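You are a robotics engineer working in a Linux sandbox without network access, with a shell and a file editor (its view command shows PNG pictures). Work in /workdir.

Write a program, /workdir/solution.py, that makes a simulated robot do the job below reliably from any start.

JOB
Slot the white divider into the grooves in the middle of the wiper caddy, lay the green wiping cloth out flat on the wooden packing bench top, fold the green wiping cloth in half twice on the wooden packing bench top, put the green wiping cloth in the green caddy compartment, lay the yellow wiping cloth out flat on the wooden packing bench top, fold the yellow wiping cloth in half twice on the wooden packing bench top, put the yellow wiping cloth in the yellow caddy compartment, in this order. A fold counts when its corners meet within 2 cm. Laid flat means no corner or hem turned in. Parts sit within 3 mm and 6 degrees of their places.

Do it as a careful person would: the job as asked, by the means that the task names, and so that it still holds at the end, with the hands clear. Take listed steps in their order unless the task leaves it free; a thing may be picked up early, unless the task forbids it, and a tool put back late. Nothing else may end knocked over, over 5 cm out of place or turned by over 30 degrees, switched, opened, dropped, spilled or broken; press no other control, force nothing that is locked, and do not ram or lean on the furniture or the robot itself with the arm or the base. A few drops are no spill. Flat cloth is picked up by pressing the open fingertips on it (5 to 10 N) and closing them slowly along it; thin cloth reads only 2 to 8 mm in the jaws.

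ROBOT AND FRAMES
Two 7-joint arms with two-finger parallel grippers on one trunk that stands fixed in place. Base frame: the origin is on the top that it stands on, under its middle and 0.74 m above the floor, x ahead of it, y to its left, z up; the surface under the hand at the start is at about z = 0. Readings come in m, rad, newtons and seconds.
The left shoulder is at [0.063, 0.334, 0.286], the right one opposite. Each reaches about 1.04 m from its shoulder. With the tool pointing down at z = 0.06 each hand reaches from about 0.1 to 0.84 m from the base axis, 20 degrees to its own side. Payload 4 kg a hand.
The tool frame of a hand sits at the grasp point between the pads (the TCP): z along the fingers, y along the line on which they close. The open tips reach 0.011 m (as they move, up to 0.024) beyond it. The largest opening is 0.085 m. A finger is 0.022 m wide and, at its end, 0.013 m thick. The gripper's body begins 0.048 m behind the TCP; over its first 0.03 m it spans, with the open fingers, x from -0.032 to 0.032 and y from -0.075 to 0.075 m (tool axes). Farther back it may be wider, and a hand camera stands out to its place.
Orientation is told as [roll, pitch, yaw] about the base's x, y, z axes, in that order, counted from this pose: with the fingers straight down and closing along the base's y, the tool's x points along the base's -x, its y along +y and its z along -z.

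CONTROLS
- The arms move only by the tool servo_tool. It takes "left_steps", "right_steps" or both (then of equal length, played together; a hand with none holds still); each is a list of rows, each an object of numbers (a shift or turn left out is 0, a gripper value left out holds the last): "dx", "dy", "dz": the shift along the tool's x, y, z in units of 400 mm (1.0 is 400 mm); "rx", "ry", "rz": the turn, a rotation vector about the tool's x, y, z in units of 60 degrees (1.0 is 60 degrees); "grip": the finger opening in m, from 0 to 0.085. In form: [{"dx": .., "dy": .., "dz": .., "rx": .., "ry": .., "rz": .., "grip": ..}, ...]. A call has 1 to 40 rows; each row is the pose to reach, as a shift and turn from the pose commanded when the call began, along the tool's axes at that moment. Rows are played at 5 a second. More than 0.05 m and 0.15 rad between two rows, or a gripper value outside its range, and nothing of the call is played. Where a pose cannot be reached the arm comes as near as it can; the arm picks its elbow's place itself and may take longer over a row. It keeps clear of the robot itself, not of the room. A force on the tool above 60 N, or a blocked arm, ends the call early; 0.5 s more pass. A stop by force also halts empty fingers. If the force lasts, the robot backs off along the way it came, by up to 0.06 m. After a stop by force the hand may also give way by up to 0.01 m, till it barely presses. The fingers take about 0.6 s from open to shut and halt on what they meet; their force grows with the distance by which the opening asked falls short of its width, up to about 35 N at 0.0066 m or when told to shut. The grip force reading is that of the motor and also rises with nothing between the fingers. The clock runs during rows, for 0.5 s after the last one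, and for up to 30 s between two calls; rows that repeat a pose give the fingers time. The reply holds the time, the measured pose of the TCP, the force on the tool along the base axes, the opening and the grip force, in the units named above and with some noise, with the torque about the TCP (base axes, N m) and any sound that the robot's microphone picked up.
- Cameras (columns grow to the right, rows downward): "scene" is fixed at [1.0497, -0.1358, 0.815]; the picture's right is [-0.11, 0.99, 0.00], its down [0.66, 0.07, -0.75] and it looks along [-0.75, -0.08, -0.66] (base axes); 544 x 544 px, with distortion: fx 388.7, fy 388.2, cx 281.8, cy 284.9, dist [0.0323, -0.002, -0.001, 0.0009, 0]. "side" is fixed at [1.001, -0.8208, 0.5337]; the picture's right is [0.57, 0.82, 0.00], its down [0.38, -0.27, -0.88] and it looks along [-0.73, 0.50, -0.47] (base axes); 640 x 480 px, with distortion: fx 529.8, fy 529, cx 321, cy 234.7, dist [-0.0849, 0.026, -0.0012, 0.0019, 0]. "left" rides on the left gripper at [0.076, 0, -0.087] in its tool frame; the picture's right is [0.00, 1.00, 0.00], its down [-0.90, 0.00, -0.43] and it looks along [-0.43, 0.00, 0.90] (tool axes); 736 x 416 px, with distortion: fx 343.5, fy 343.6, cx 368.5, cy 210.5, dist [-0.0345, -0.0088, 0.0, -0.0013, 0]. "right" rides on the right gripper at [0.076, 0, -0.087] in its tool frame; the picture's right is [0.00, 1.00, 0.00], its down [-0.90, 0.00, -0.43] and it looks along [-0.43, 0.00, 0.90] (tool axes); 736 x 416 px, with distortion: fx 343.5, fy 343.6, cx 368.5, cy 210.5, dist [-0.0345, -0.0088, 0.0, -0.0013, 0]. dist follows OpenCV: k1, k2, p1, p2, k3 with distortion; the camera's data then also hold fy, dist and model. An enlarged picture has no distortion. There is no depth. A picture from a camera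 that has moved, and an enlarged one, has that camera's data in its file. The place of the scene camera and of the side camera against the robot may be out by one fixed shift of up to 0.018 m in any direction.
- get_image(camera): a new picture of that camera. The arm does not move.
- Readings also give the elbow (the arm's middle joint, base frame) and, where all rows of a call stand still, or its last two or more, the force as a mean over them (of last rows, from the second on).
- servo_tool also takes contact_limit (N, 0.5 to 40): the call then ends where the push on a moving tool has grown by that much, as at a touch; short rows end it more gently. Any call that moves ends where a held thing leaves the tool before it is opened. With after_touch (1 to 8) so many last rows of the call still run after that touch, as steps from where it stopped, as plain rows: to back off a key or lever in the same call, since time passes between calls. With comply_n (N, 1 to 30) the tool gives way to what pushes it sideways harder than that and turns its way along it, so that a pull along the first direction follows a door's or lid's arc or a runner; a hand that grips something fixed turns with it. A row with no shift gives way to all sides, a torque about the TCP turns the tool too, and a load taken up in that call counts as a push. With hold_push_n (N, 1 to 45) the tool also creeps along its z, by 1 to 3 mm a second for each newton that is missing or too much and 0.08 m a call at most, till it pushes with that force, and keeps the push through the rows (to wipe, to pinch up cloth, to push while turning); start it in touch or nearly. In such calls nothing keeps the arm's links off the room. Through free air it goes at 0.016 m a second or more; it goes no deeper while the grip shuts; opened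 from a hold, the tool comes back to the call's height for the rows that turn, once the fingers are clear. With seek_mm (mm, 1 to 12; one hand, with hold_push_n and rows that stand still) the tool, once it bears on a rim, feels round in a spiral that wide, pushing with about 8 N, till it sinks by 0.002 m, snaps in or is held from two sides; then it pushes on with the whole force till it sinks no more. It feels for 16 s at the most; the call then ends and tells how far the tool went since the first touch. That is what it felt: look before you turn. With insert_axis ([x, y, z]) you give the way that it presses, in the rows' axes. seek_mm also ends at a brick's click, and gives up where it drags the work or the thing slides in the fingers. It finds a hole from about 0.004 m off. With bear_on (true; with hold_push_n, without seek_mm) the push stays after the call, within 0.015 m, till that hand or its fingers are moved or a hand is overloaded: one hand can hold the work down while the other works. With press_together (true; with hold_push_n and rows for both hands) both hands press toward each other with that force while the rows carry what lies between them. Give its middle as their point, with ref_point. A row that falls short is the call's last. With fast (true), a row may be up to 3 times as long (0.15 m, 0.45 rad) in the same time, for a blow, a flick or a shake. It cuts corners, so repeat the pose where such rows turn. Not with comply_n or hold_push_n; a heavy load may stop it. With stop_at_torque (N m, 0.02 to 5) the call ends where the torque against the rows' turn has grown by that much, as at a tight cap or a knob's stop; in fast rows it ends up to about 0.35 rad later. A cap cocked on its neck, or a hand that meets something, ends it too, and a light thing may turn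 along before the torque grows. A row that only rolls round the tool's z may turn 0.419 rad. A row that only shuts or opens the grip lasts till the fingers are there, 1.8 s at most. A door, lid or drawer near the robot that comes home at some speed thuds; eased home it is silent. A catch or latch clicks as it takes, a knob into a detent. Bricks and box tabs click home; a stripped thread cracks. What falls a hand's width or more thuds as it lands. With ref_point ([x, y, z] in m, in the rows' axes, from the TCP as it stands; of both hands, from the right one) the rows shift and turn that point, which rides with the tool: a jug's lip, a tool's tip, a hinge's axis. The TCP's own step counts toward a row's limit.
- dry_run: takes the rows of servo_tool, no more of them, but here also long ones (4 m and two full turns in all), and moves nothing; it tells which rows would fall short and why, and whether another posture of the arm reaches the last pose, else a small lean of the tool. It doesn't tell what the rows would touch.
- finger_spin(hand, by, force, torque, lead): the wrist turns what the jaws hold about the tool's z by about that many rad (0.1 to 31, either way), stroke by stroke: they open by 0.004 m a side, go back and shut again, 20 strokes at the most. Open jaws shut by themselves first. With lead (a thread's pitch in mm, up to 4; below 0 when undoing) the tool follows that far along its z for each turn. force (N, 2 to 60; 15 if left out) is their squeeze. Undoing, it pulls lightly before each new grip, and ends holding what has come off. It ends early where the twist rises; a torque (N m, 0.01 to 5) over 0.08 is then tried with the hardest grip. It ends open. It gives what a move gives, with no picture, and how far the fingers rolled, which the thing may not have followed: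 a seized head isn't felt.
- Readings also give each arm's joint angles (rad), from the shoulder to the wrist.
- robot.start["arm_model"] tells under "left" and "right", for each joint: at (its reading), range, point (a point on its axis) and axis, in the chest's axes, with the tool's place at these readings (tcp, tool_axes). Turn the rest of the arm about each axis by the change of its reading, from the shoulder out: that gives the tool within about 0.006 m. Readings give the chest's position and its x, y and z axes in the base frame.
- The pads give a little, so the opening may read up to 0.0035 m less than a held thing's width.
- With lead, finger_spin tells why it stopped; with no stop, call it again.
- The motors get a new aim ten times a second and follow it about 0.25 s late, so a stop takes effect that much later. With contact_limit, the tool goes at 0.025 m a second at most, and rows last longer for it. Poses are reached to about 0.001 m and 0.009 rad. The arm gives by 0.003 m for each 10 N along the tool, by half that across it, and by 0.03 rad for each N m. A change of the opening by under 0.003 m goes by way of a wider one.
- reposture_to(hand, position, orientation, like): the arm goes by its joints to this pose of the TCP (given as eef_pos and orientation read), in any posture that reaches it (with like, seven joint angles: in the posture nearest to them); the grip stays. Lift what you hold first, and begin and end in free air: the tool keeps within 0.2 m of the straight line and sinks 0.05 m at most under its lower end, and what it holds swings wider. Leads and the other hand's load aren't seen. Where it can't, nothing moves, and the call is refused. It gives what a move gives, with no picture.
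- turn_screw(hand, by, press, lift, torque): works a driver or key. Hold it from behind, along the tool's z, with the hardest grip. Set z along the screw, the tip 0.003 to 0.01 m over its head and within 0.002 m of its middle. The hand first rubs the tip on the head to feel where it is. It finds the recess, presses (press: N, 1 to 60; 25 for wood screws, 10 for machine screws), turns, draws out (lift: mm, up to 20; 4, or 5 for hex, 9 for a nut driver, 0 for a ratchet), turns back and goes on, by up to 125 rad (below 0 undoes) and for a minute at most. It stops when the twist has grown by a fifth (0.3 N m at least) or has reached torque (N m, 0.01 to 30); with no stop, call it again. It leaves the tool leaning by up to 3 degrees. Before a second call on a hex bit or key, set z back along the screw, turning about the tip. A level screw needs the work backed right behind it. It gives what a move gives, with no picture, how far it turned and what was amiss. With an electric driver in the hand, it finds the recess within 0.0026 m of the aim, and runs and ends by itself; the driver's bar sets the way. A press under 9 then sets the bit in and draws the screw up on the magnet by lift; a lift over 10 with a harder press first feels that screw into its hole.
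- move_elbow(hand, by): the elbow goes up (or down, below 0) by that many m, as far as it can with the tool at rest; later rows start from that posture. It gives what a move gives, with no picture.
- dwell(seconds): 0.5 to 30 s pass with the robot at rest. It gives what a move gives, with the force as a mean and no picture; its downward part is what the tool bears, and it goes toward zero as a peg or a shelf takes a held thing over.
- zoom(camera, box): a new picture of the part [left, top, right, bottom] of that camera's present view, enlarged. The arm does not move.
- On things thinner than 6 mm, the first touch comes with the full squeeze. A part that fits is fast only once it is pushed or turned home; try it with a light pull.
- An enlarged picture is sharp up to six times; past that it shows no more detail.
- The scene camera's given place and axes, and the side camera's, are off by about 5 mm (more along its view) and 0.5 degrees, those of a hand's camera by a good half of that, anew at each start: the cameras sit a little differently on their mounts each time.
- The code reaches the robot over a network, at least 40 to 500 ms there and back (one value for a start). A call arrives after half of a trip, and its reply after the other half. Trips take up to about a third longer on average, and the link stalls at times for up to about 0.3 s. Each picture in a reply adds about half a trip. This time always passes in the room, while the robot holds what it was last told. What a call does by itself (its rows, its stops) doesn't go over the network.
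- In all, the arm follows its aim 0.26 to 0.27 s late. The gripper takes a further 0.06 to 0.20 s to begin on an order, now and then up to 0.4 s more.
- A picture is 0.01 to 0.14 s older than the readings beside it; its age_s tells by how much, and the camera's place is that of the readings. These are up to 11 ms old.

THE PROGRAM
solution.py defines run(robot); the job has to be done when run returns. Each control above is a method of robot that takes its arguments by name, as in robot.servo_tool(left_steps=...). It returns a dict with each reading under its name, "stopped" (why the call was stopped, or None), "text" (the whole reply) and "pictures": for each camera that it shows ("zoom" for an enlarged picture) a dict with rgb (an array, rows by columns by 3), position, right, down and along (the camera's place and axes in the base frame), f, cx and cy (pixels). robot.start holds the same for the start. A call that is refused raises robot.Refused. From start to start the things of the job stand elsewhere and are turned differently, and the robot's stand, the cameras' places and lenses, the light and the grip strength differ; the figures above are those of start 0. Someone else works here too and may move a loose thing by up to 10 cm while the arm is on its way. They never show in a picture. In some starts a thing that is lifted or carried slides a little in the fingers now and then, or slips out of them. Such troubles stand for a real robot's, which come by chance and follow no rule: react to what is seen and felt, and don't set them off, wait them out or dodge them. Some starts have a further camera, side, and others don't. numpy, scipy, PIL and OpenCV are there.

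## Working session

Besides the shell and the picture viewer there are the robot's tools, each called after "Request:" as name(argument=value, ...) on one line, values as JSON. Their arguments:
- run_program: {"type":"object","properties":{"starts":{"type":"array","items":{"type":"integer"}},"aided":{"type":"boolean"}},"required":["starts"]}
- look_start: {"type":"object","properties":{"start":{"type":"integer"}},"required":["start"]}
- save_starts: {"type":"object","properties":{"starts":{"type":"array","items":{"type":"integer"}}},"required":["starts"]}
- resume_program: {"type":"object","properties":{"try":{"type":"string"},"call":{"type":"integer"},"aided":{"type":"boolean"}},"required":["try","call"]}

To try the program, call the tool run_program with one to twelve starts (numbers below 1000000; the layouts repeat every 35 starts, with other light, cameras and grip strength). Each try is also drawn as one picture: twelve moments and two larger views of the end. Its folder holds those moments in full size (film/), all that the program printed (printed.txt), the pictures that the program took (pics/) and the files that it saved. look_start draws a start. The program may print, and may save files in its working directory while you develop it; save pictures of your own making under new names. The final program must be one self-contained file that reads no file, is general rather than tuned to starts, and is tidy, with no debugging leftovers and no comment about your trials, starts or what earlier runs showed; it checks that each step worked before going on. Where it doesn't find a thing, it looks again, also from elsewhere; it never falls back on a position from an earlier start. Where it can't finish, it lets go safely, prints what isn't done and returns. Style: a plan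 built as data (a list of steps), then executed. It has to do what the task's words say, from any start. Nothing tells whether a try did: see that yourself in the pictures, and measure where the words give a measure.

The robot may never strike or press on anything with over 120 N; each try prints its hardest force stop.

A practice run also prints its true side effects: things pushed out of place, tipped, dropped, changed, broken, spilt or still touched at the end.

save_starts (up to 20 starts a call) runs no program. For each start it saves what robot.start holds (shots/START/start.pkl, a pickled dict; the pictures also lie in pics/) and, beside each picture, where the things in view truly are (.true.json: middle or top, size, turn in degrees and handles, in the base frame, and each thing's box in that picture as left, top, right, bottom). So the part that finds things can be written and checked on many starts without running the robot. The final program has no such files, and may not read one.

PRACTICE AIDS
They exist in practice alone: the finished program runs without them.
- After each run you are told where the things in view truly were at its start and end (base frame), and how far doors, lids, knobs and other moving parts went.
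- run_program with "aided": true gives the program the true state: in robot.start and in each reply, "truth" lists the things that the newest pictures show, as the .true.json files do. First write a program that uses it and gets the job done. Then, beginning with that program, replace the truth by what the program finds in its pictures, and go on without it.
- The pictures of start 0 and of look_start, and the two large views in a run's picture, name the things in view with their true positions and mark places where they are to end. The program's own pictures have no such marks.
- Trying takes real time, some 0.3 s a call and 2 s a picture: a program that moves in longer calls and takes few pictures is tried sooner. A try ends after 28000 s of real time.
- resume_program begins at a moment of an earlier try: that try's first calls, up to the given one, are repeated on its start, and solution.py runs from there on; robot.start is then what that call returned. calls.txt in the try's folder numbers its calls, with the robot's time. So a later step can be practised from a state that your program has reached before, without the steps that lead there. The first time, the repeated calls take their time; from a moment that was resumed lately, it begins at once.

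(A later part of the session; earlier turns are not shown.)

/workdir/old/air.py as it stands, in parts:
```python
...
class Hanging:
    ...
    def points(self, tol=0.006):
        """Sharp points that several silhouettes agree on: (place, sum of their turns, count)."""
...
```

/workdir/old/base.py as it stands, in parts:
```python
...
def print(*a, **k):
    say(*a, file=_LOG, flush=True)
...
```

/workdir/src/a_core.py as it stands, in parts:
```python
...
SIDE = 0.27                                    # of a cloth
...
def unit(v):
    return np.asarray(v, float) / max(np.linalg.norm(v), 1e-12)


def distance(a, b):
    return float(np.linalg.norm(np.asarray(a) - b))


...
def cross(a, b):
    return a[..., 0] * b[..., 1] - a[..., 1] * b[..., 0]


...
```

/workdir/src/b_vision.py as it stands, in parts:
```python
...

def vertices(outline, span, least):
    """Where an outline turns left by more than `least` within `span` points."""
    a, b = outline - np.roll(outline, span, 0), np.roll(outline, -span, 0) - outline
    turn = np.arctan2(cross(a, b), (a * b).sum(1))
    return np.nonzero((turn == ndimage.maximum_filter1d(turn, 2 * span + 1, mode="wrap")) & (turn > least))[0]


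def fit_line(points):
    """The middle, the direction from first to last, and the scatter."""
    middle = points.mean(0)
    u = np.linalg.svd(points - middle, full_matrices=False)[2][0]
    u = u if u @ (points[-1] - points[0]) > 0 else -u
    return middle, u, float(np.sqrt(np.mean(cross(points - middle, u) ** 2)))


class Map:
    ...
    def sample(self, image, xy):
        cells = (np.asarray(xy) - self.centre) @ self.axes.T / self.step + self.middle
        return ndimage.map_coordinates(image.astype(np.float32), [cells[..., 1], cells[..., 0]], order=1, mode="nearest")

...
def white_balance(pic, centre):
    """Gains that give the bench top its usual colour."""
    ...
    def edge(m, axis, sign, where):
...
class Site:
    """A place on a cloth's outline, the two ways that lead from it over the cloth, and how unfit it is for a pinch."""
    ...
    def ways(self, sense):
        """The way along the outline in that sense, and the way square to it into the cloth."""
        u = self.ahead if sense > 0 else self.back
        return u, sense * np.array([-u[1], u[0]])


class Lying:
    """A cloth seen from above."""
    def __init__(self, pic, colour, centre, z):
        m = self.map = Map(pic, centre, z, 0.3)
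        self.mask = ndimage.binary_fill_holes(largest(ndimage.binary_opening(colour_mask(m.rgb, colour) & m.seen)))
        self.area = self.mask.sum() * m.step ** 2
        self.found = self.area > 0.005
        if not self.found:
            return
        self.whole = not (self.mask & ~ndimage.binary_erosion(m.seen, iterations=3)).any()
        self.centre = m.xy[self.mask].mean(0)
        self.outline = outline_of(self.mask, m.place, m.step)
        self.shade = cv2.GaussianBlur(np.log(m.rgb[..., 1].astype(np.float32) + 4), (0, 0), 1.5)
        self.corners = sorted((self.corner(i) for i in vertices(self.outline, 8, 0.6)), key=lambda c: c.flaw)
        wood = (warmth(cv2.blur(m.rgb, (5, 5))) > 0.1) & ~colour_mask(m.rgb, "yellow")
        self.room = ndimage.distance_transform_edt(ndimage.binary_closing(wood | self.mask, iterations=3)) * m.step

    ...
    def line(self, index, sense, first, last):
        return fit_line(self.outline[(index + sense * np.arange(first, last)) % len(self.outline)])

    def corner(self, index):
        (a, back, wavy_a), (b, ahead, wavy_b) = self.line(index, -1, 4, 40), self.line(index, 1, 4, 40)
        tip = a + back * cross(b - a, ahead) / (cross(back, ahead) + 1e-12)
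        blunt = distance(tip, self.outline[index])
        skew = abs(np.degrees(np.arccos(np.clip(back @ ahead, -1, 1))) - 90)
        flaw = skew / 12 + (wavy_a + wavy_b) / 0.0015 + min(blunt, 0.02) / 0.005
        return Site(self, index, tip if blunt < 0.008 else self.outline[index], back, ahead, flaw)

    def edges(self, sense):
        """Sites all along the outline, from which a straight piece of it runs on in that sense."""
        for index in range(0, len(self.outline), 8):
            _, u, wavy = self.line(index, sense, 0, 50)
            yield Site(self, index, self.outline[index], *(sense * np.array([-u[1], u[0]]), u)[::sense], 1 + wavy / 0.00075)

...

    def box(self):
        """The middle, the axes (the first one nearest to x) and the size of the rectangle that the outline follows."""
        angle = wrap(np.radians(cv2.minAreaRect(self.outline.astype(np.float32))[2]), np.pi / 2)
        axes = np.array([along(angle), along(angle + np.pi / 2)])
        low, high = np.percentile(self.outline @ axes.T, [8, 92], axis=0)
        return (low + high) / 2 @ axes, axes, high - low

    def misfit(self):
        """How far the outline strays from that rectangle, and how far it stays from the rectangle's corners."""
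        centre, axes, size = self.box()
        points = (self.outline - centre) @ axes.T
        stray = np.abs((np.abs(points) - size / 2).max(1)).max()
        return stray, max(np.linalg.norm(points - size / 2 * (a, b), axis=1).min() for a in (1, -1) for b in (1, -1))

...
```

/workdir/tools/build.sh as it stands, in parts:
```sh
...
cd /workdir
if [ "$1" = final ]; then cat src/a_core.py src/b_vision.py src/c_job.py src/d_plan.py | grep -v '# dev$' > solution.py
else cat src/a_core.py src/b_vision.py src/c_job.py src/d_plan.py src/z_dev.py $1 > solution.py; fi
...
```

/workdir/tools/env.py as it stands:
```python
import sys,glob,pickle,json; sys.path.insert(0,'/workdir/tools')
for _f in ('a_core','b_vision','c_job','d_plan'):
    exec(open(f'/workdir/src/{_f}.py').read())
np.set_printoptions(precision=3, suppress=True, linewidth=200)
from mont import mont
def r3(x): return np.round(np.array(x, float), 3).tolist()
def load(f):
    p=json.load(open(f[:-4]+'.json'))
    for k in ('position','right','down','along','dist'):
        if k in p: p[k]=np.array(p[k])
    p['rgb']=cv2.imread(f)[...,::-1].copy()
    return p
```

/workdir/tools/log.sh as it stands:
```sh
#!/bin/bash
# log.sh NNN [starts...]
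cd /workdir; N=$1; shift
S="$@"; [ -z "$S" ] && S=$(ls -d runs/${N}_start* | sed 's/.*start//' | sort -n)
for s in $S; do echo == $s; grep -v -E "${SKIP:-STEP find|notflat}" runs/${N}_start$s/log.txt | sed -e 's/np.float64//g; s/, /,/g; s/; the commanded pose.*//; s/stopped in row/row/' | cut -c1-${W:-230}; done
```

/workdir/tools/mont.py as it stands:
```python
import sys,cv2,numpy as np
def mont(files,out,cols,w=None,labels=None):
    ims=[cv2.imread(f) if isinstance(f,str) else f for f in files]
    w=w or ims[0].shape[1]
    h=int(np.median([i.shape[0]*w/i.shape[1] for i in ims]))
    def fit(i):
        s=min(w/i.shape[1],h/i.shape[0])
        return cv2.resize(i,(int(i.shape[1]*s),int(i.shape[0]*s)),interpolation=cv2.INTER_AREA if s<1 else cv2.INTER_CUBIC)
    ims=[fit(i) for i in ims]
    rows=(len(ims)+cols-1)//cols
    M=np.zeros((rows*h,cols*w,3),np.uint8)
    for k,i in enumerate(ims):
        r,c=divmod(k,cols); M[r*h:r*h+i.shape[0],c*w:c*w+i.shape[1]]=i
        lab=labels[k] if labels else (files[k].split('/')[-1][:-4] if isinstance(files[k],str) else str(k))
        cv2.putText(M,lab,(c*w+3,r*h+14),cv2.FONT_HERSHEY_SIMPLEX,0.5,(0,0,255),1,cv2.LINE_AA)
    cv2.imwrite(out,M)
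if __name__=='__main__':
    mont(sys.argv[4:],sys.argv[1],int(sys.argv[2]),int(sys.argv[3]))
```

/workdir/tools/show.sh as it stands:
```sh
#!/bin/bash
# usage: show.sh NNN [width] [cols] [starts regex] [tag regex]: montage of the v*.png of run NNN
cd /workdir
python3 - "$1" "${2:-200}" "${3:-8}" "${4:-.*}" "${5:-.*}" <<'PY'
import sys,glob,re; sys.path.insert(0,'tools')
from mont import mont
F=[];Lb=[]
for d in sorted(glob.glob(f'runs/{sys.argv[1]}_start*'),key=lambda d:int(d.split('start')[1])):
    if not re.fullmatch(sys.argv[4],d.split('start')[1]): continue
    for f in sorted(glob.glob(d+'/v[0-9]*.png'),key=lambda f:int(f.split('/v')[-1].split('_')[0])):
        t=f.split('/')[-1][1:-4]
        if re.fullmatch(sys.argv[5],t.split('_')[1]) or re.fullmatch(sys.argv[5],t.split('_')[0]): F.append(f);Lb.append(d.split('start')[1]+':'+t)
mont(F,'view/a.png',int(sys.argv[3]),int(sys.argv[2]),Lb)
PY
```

```bash
cd /workdir; SKIP='STEP|settle|caddy \[' W=170 tools/log.sh 028
```

```text
== 1
[42] divider [0.4863,0.1202,-83.7841,0.1751,0.0154]
[59] in [0.345,-0.085,0.019] [-1.1,-1.1,1.2]
[65] divider [0.3437,-0.0842,90.0586,0.1745,0.0159]
[72] look 1 g area 0.461 at [0.438,-0.628] flaws [1.1,2.7,16.6] hems [7.6] box [0.218,0.19] misfit [0.053,0.065] relief 0.75
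[72] PICK flaw 2.042 spot [0.44,-0.546] u [-0.697,0.717]
[87] pinch [('r',[0.441,-0.545,0.002],[-0.0,-0.0],0.0082)]
[101] look 2 trail area 0.411 at [0.386,0.071] flaws [2.3,5.4,10.0,12.0] hems [9.5] box [0.174,0.225] misfit [0.064,0.071] relief 0.73
[116] pinch [('l',[0.334,0.162,0.003],[0.0,0.0],0.0061)]
[122] taut 0.158 0.258 False 0.0023 0.0026
[141] look 4 g area 0.582 at [0.336,0.183] flaws [3.1,6.7,6.8,12.8] hems [4.0] box [0.262,0.228] misfit [0.09,0.126] relief 0.63
[141] RELAY cost 5.187 span 0.254 turn -0.847 way 1.0
[153] pinch [('l',[0.258,0.328,0.004],[-0.162,0.148],0.0013),('r',[0.438,0.176,0.002],[0.0,-0.0],0.0023)]
[172] look 5 g area 0.949 at [0.429,0.165] flaws [1.0,1.7,5.1,6.3] hems [2.1] box [0.26,0.272] misfit [0.017,0.019] relief 0.42
[172] RELAY cost 1.366 span 0.267 turn -0.068 way -1.0
[184] pinch [('l',[0.322,0.276,0.002],[-0.0,0.0],0.002),('r',[0.341,0.038,0.002],[-0.001,0.02],0.0025)]
[203] look 7 g area 0.969 at [0.344,0.196] flaws [1.6,2.1,2.3,6.2] hems [2.7] box [0.265,0.272] misfit [0.019,0.021] relief 0.61
[203] RELAY cost 3.171 span 0.273 turn -1.626 way -1.0
[220] pinch [('l',[0.224,0.085,0.002],[-0.0,0.0],0.0026),('r',[0.466,0.102,0.002],[-0.0,-0.0],0.0027)]
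[246] look 9 g area 1.026 at [0.342,0.182] flaws [1.5,1.6,2.1,2.9] hems [2.4] box [0.273,0.274] misfit [0.004,0.005] relief 0.10
[246] FLAT
[257] pinch [('l',[0.346,0.306,0.002],[0.0,0.0],0.0024),('r',[0.34,0.058,0.001],[0.0,0.0],0.0023)]
[272] look 11 g area 0.517 at [0.456,0.19] flaws [1.6,2.0,2.1,2.6] hems [2.9] box [0.138,0.273] misfit [0.004,0.006] relief 0.11
[272] FOLD extra [0.001,-0.001]
[288] pinch [('l',[0.457,0.189,0.002],[-0.0,0.0],0.0058)]
[307] look 14 g area 0.268 at [0.456,0.19] flaws [1.4,1.7,2.2,5.1] hems [] box [0.141,0.141] misfit [0.007,0.01] relief 0.14
[307] FOLD extra [0.004,0.004]
[326] pinch [('l',[0.413,0.19,0.004],[-0.0,0.0],0.0068)]
[343] look 17 g area 0.277 at [0.442,-0.07] flaws [3.7,4.2,5.4,6.2] hems [] box [0.148,0.147] misfit [0.017,0.02] relief 0.43
== 2
[43] divider [0.3631,0.0641,-171.5234,0.1766,0.0157]
[63] in [0.345,-0.084,0.017] [-0.1,0.7,2.0]
[70] divider [0.3448,-0.084,90.3038,0.1759,0.0155]
[77] look 1 g area 0.290 at [0.438,-0.722] flaws [2.3,5.0,6.2,7.0] hems [14.8] box [0.195,0.135] misfit [0.05,0.034] relief 0.88
[77] PICK flaw 5.118 spot [0.518,-0.708] u [-0.994,-0.108]
[88] pinch [('r',[0.517,-0.71,0.004],[0.0,-0.0],0.0087)]
[104] look 2 trail area 0.400 at [0.392,0.071] flaws [5.8,6.0,6.5,7.3] hems [8.5] box [0.134,0.271] misfit [0.058,0.077] relief 0.79
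[118] pinch [('l',[0.387,0.22,0.002],[0.0,-0.0],0.0022)]
[124] taut 0.2 0.234 True 0.0019 0.0044
[143] look 4 g area 0.436 at [0.323,0.187] flaws [1.4,3.7,5.8,9.9] hems [8.7] box [0.164,0.264] misfit [0.061,0.084] relief 0.65
[143] PICK flaw 1.364 spot [0.388,0.142] u [0.844,0.536]
[160] pinch [('r',[0.39,0.141,0.003],[-0.0,0.0],0.0061)]
[172] look 5 trail area 0.303 at [0.385,0.09] flaws [3.2,3.7,10.6,10.7] hems [11.6] box [0.112,0.241] misfit [0.034,0.049] relief 0.50
[189] pinch [('l',[0.43,0.189,0.005],[0.0,0.0],0.009)]
[194] taut 0.176 0.22 True 0.0024 0.0027
[212] look 7 g area 0.319 at [0.325,0.169] flaws [3.5,6.4,7.0,10.1] hems [8.8] box [0.161,0.218] misfit [0.057,0.08] relief 0.45
[212] RELAY cost 8.074 span 0.251 turn 0.11 way -1.0
[229] pinch [('l',[0.316,0.29,0.002],[0.0,0.0],0.005),('r',[0.298,0.084,0.002],[-0.0,0.0],0.0043)]
[252] look 9 g area 0.826 at [0.343,0.211] flaws [1.3,1.6,9.6,10.1] hems [2.1] box [0.241,0.26] misfit [0.031,0.028] relief 0.64
[252] RELAY cost 2.984 span 0.271 turn -0.133 way 1.0
[270] pinch [('l',[0.409,0.349,0.002],[0.0,-0.0],0.0024),('r',[0.442,0.109,0.002],[0.0,-0.0],0.004)]
[290] look 10 g area 1.017 at [0.424,0.189] flaws [1.8,2.3,3.3,3.9] hems [3.2] box [0.274,0.271] misfit [0.007,0.007] relief 0.24
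[290] RELAY cost 3.114 span 0.271 turn -0.007 way -1.0
[306] pinch [('l',[0.318,0.305,0.002],[0.0,0.0],0.006),('r',[0.32,0.063,0.002],[-0.0,0.0],0.0062)]
[323] FAILED the green cloth would not lie flat
== 3
[46] divider [0.3325,0.1653,-175.9249,0.1771,0.0155]
[63] in [0.348,-0.085,0.019] [0.6,0.6,0.4]
[69] divider [0.3476,-0.0851,90.0053,0.177,0.0158]
[76] look 1 g area 0.369 at [0.438,-0.605] flaws [3.0,3.8,7.2,7.7] hems [] box [0.212,0.162] misfit [0.06,0.062] relief 0.92
[76] PICK flaw 3.848 spot [0.473,-0.568] u [-0.252,0.968]
[91] pinch [('r',[0.474,-0.568,0.003],[-0.0,-0.0],0.0059)]
[105] look 2 trail area 0.388 at [0.356,0.099] flaws [6.0,10.2,10.8,11.3] hems [12.7] box [0.121,0.261] misfit [0.022,0.031] relief 0.60
[116] pinch [('l',[0.376,0.202,0.003],[0.0,-0.0],0.0088)]
[121] taut 0.183 0.226 True 0.0038 0.0019
[138] look 4 g area 0.295 at [0.306,0.223] flaws [4.2,5.1,5.6,9.1] hems [7.7] box [0.155,0.209] misfit [0.062,0.08] relief 0.68
[138] RELAY cost 7.008 span 0.23 turn 0.173 way -1.0
[154] pinch [('l',[0.302,0.324,0.003],[-0.04,-0.091],0.0046),('r',[0.273,0.139,0.005],[-0.0,0.0],0.0056)]
[177] look 6 g area 0.321 at [0.283,0.178] flaws [2.4,6.0,7.9,11.0] hems [8.9] box [0.175,0.193] misfit [0.066,0.082] relief 0.78
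[177] RELAY cost 8.101 span 0.236 turn 0.029 way -1.0
[193] pinch [('l',[0.257,0.273,0.007],[-0.161,-0.388],0.007),('r',[0.257,0.094,0.003],[-0.0,0.0],0.0063)]
[216] look 8 g area 0.338 at [0.28,0.186] flaws [2.0,5.5,9.2,13.4] hems [11.3] box [0.166,0.198] misfit [0.056,0.073] relief 0.66
[216] PICK flaw 1.57 spot [0.32,0.231] u [-0.884,0.467]
[227] pinch [('r',[0.321,0.234,0.002],[-0.0,-0.0],0.0024)]
[237] look 9 trail area 0.447 at [0.385,0.067] flaws [2.1,3.8,4.6,6.6] hems [10.1] box [0.176,0.24] misfit [0.047,0.064] relief 0.80
[251] pinch [('l',[0.378,0.176,0.002],[0.0,0.0],0.0037)]
[257] taut 0.161 0.261 False 0.0021 0.0024
[274] look 11 g area 0.310 at [0.305,0.176] flaws [4.5,7.3,7.6,9.2] hems [10.8] box [0.108,0.26] misfit [0.032,0.043] relief 0.66
[274] PICK flaw 3.18 spot [0.262,0.211] u [0.358,-0.934]
[290] pinch [('r',[0.264,0.21,0.003],[0.0,0.0],0.0058)]
[302] look 12 trail area 0.187 at [0.399,0.046] flaws [5.3,7.4,10.8,13.3] hems [] box [0.097,0.161] misfit [0.018,0.023] relief 0.64
[306]   !left p=[0.404,0.146,0.148] miss=0.145 0.15 f=[2.4,14.4,27.1] gap=0.0422 q=[1.38,0.81,1.54,1.94,-0.87,1.3,-0.57] None
[306] TROUBLE an arm fell short of its pose
[310]   !left p=[0.493,0.532,0.337] miss=0.026 0.07 f=[0.1,0.2,0.3] gap=0.0422 q=[0.29,0.59,1.32,1.24,-0.53,1.65,0.3] None
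[317] FAILED the green cloth would not lie flat
== 14
[27]   !right p=[0.343,0.247,0.281] miss=0.021 0.04 f=[0.4,-0.1,-0.5] gap=0.0852 q=[0.79,0.74,-0.65,0.94,0.36,1.35,0.24] None
[48] divider [0.3214,0.5285,108.3971,0.1774,0.016]
[67] in [0.346,0.317,0.048] [-0.6,0.3,-1.1]
[79] FAILED the divider did not go down in its grooves
[92] divider [0.3229,0.527,108.1104,0.1772,0.016]
[111] in [0.345,0.315,0.052] [0.2,-0.3,-0.3]
[124] FAILED the divider did not go down in its grooves
[137] divider [0.3222,0.5275,108.0211,0.1775,0.0162]
[158] in [0.346,0.315,0.015] [0.6,0.2,1.6]
[163] divider [0.346,0.3167,90.2313,0.1774,0.016]
[166] look 1 g area 0.329 at [0.404,-0.254] flaws [1.4,5.2,7.0,9.8] hems [15.5] box [0.218,0.137] misfit [0.044,0.045] relief 0.88
[166] PICK flaw 4.162 spot [0.477,-0.209] u [-0.932,-0.362]
[177] pinch [('r',[0.48,-0.209,0.002],[0.0,-0.0],0.0025)]
[191] look 2 trail area 0.504 at [0.424,-0.025] flaws [1.0,2.5,3.3,13.4] hems [4.6] box [0.155,0.302] misfit [0.057,0.079] relief 0.33
[204] pinch [('l',[0.463,0.093,0.002],[0.0,0.0],0.0056)]
[210] taut 0.234 0.293 True 0.0032 0.0025
[223] look 4 g area 0.543 at [0.314,0.025] flaws [0.8,3.8,5.2,5.4] hems [5.4] box [0.233,0.226] misfit [0.076,0.107] relief 0.54
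[223] RELAY cost 5.526 span 0.273 turn 0.276 way -1.0
[238] pinch [('l',[0.322,0.167,0.003],[0.0,0.0],0.0054),('r',[0.259,-0.062,0.002],[0.0,0.0],0.0035)]
[260] look 6 g area 0.502 at [0.287,0.008] flaws [0.9,5.4,5.8,14.9] hems [5.2] box [0.218,0.233] misfit [0.081,0.113] relief 0.52
[260] RELAY cost 5.066 span 0.27 turn 0.062 way -1.0
[275] pinch [('l',[0.253,0.113,0.004],[0.0,0.0],0.0043),('r',[0.236,-0.129,0.002],[-0.0,0.0],0.0023)]
[294] look 8 g area 0.488 at [0.297,0.056] flaws [0.8,5.4,5.7,18.0] hems [5.1] box [0.221,0.225] misfit [0.084,0.118] relief 0.52
[294] RELAY cost 6.4 span 0.242 turn 0.871 way 1.0
[310] pinch [('l',[0.395,0.072,0.002],[-0.0,-0.0],0.0029),('r',[0.237,-0.06,0.002],[-0.0,-0.0],0.0046)]
[328] look 9 g area 0.651 at [0.447,0.033] flaws [2.3,2.5,5.2,7.9] hems [6.2] box [0.254,0.22] misfit [0.037,0.039] relief 0.40
[328] RELAY cost 6.991 span 0.247 turn -0.013 way 1.0
[343] pinch [('l',[0.525,0.145,0.002],[0.0,-0.0],0.0029),('r',[0.527,-0.064,0.002],[-0.0,-0.0],0.0051)]
[358] FAILED the green cloth would not lie flat
```

```bash
cd /workdir; tools/show.sh 028 260 6 1
```

```text
(no output)
```

View /workdir/view/a.png

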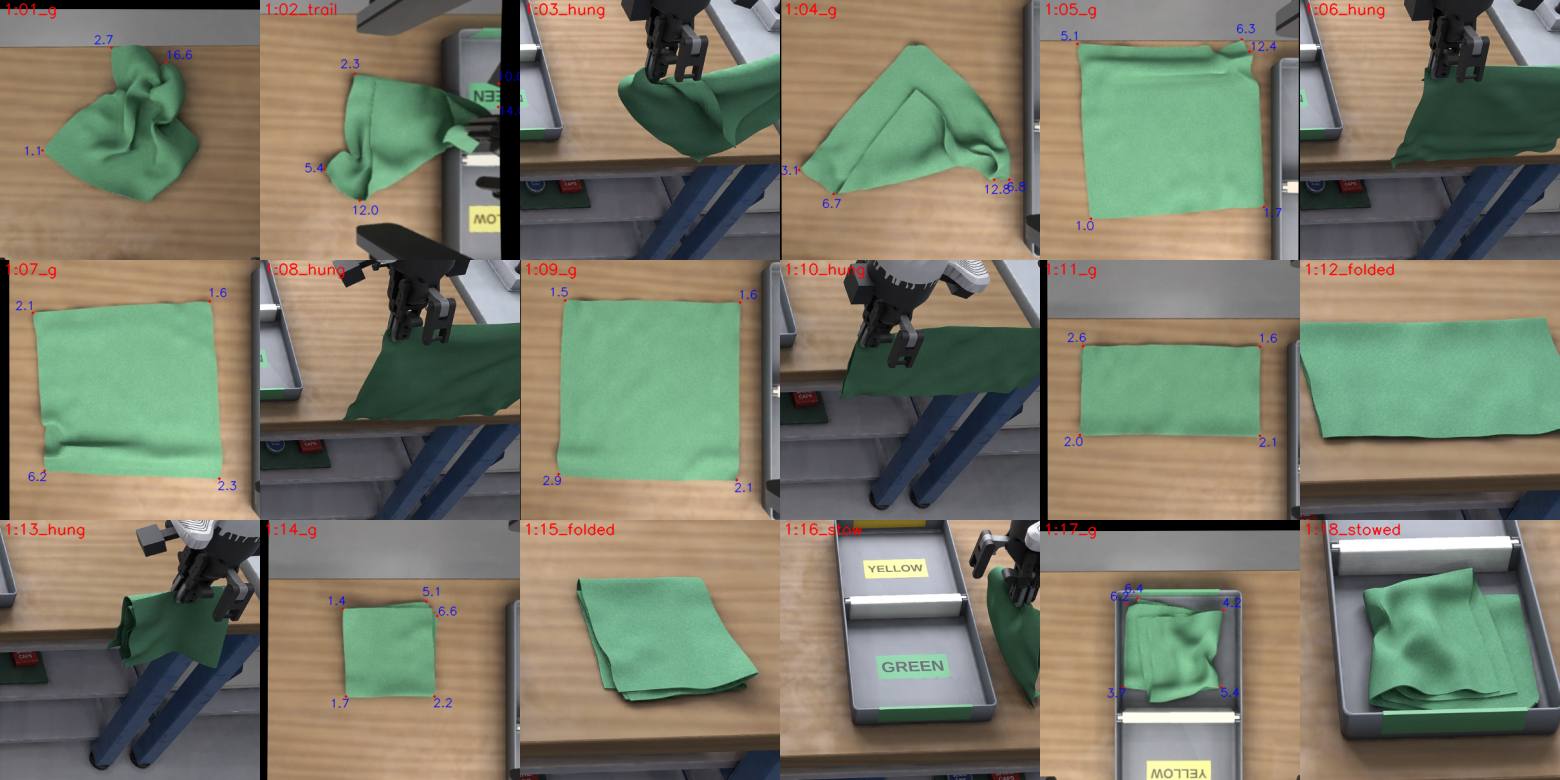

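```bash
cd /workdir; tools/show.sh 028 195 8 '2|3|14' 'g|trail'
```

```text
(no output)
```

View /workdir/view/a.png

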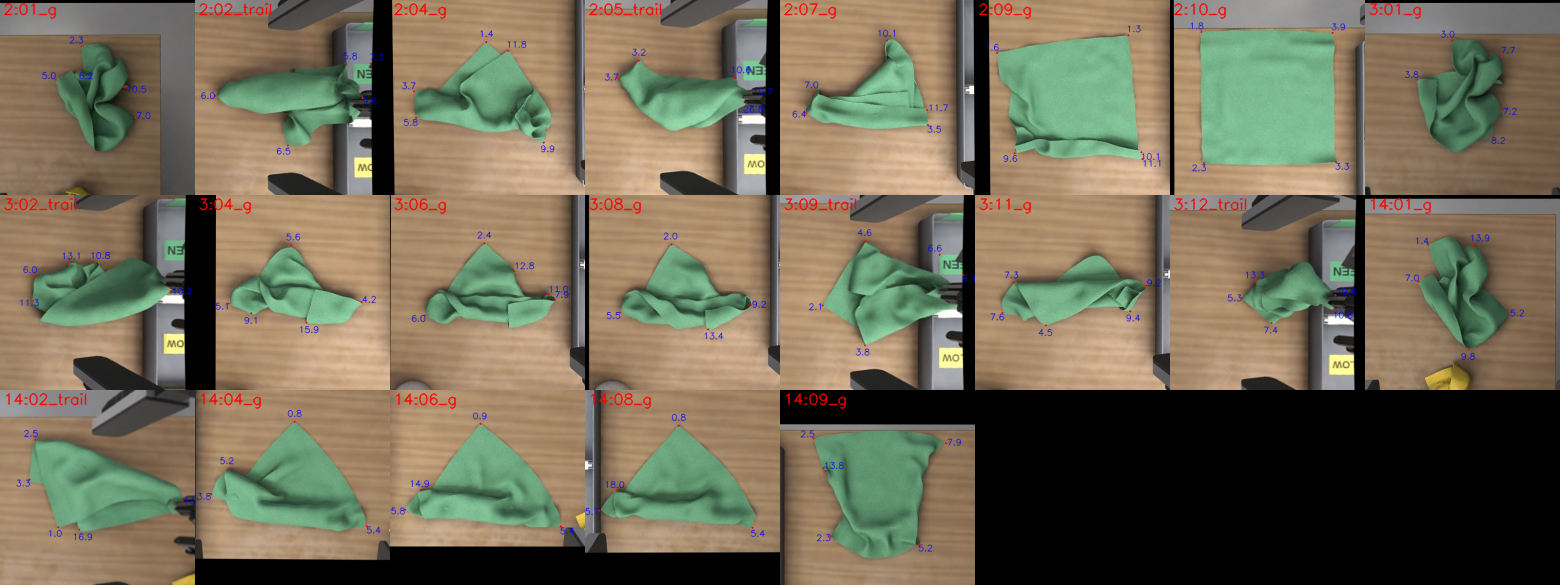

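```bash
cd /workdir; grep -h "caddy \[" runs/028_*/log.txt | cut -c1-150; grep -h settle runs/028_start1/log.txt | cut -c1-100
cat > tools/views.py <<'E'
# collects (name, pic, colour, centre) for every overhead cloth look of the given runs
import re,os
def views(*runs):
    out=[]
    for n in runs:
        for d in sorted(glob.glob(f'/workdir/runs/{n}_start*')):
            for f in sorted(glob.glob(d+'/pics/*_zoom.png')):
                p=load(f)
                if p['along'][2]>-0.9: continue
                c=(p['position']-p['along']*p['position'][2]/p['along'][2])[:2]
                ray=p['along']+p['right']*(p['rgb'].shape[1]/2-p['cx'])/p['f']+p['down']*(p['rgb'].shape[0]/2-p['cy'])/p['f']
                c=(p['position']-ray*p['position'][2]/ray[2])[:2]
                if p['position'][2]<0.4: continue
                try: p['rgb']=(p['rgb']*white_balance(p,c)).astype(np.uint8)
                except Exception: pass
                out.append((f"{n[1:]}.{d.split('start')[1]}.{os.path.basename(f)[:3]}",p,c))
    return out
E
python3 - <<'E'
exec(open('/workdir/tools/env.py').read()); exec(open('/workdir/tools/views.py').read())
V=views('023','024','026','027','028'); print(len(V))
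pickle.dump([(n,p,c) for n,p,c in V],open('/tmp/views.pkl','wb'))
E
```

```text
[29] caddy [0.344, -0.085] 0.001 edge 0.569 [0.389, 0.19] 0.997 bias {'left': [-0.001, -0.001, -0.0], 'right': [0.003, 0.0, 0.0]}
[39] caddy [0.345, 0.314] 0.002 edge 0.567 [0.387, 0.039] 0.963 bias {'left': [-0.002, 0.0, 0.0], 'right': [0.002, -0.002, -0.0]}
[27] caddy [0.345, -0.086] 0.001 edge 0.566 [0.386, 0.19] 0.971 bias {'left': [-0.004, 0.001, 0.0], 'right': [-0.002, 0.002, 0.0]}
[33] caddy [0.345, -0.085] -0.0 edge 0.567 [0.387, 0.19] 0.972 bias {'left': [-0.005, -0.004, -0.001], 'right': [0.0, 0.003, 0.001]}
[29] settle right [1.1, 0.0, 0.7, 1.9, -0.3, 1.1, 1.3] [0.4, 0.0, 0.0, 1.9, 0.0, 1.2, 1.2] [0.4, 0.0
[37] settle left [-0.1, 0.0, -1.2, 1.4, 0.2, 1.6, -1.0] [1.0, -0.0, 0.0, 1.4, 0.0, 1.7, -1.0] [0.2, 
[72] settle right [-0.4, 0.2, 0.6, 1.4, -0.3, 1.4, 1.0] [-0.9, 0.2, 0.0, 1.4, 0.0, 1.5, 1.0] [-1.0, 
[139] settle left [1.4, 0.4, 1.1, 1.3, -0.1, 1.7, -1.9] [0.7, 0.3, 0.0, 1.3, 0.0, 1.6, -1.9] [0.9, 0
[141] settle right [-0.6, 0.4, -0.7, 1.3, 0.2, 1.5, 0.5] [-0.1, 0.3, 0.0, 1.3, 0.0, 1.5, 0.5] [-0.2,
68
```

```bash
cd /workdir; python3 - <<'E'
p='src/b_vision.py'; s=open(p).read()
def between(a,b,new):
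    global s
    i=s.index(a); j=s.index(b,i) if b else len(s)
    s=s[:i]+new+s[j:]
between("def vertices(","def fit_line(",'''def turning(outline, span):
    """How far an outline turns left within `span` points before and after each of its points."""
    a, b = outline - np.roll(outline, span, 0), np.roll(outline, -span, 0) - outline
    return np.arctan2(cross(a, b), (a * b).sum(1))


''')
s=s.replace('''        self.corners = sorted((self.corner(i) for i in vertices(self.outline, 8, 0.6)), key=lambda c: c.flaw)
''','''        self.bend = turning(self.outline, 8)
        vertices = (self.bend == ndimage.maximum_filter1d(self.bend, 17, mode="wrap")) & (self.bend > 0.6)
        self.corners = sorted(map(self.corner, np.nonzero(vertices)[0]), key=lambda c: c.flaw)
''')
between("    def edges(","    def box(",'''    def edge(self, index, sense):
        """A site on the outline from which a straight piece of it runs on in that sense."""
        _, u, wavy = self.line(index, sense, 0, 36)
        return Site(self, index, self.outline[index], *(sense * np.array([-u[1], u[0]]), u)[::sense], 0.8 + wavy / 0.00075)

    def hems(self):
        """(flaw, end, end) for smooth stretches of hem that start at a corner. An end is its place and its two ways."""
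        found, count = [], len(self.outline)
        tangent = np.roll(self.outline, -10, 0) - np.roll(self.outline, 10, 0)
        inward = tangent[:, ::-1] * (-1, 1) / np.linalg.norm(tangent, axis=1, keepdims=True)
        band = self.outline[:, None] + inward[:, None] * np.arange(0.005, 0.03, 0.003)[:, None]
        rolled = self.map.sample(self.shade, band).std(1) / 0.025
        for a in self.corners[:4]:
            for sense in (1, -1):
                run = (a.index + sense * np.arange(round(1.08 * SIDE / self.map.step))) % count
                kinks = np.nonzero(np.abs(self.bend[run[22:]]) > 0.55)[0]
                run = run[:kinks[0] + 34] if len(kinks) else run
                sites = [(k, self.edge(run[k], -sense)) for k in range(110, len(run) - 10, 6)]
                sites += [(k, b) for b in self.corners for k in np.nonzero(run == b.index)[0] if k > 110]
                for k, b in sites:
                    ends, span = [(a.tip, *a.ways(sense)), (b.tip, *b.ways(-sense))], distance(a.tip, b.tip)
                    skew = np.arccos(np.clip(-ends[0][1] @ ends[1][1], -1, 1))
                    flaw = 0.8 * a.flaw + 0.5 * b.flaw + np.median(rolled[run[:k]]) + skew / 0.5 + abs(span - SIDE) / 0.045
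                    found.append((flaw, *ends))
        return sorted(found, key=lambda f: f[0])

''')
open(p,'w').write(s)
E
cat > /tmp/hv.py <<'E'
exec(open('/workdir/tools/env.py').read())
V=pickle.load(open('/tmp/views.pkl','rb'))
T=[]
for n,p,c in V:
    v=Lying(p,'green',c,0.002)
    if not v.found or not v.whole or not 0.27<v.area/SIDE**2<0.9 or v.misfit()[0]<0.008: continue
    m=v.map
    im=np.ascontiguousarray(m.rgb[...,::-1].transpose(1,0,2)[::-1,::-1])
    P=lambda p: tuple(int(round(300-x*1000)) for x in (np.asarray(p)[:2]-m.centre)[::-1])
    H=v.hems()
    for cc in v.corners[:3]:
        x,y=P(cc.tip-0.016*unit(cc.back+cc.ahead)); cv2.putText(im,f"{cc.flaw:.1f}",(x-14,y+5),0,0.7,(255,0,0),2)
    if H:
        f,a,b=H[0]; cv2.line(im,P(a[0]),P(b[0]),(0,0,255),3)
    x,y=np.clip(P(v.centre),180,420); im=im[y-180:y+180,x-180:x+180].copy()
    cv2.putText(im,f"{n} {H[0][0] if H else 99:.1f}",(4,28),0,1,(0,0,0),2)
    T.append(cv2.resize(im,(176,176),interpolation=cv2.INTER_AREA))
T+= [T[0]*0]*(-len(T)%9)
cv2.imwrite('/workdir/view/a.png',np.vstack([np.hstack(T[i:i+9]) for i in range(0,len(T),9)]))
E
python3 /tmp/hv.py
```

```text
(no output)
```

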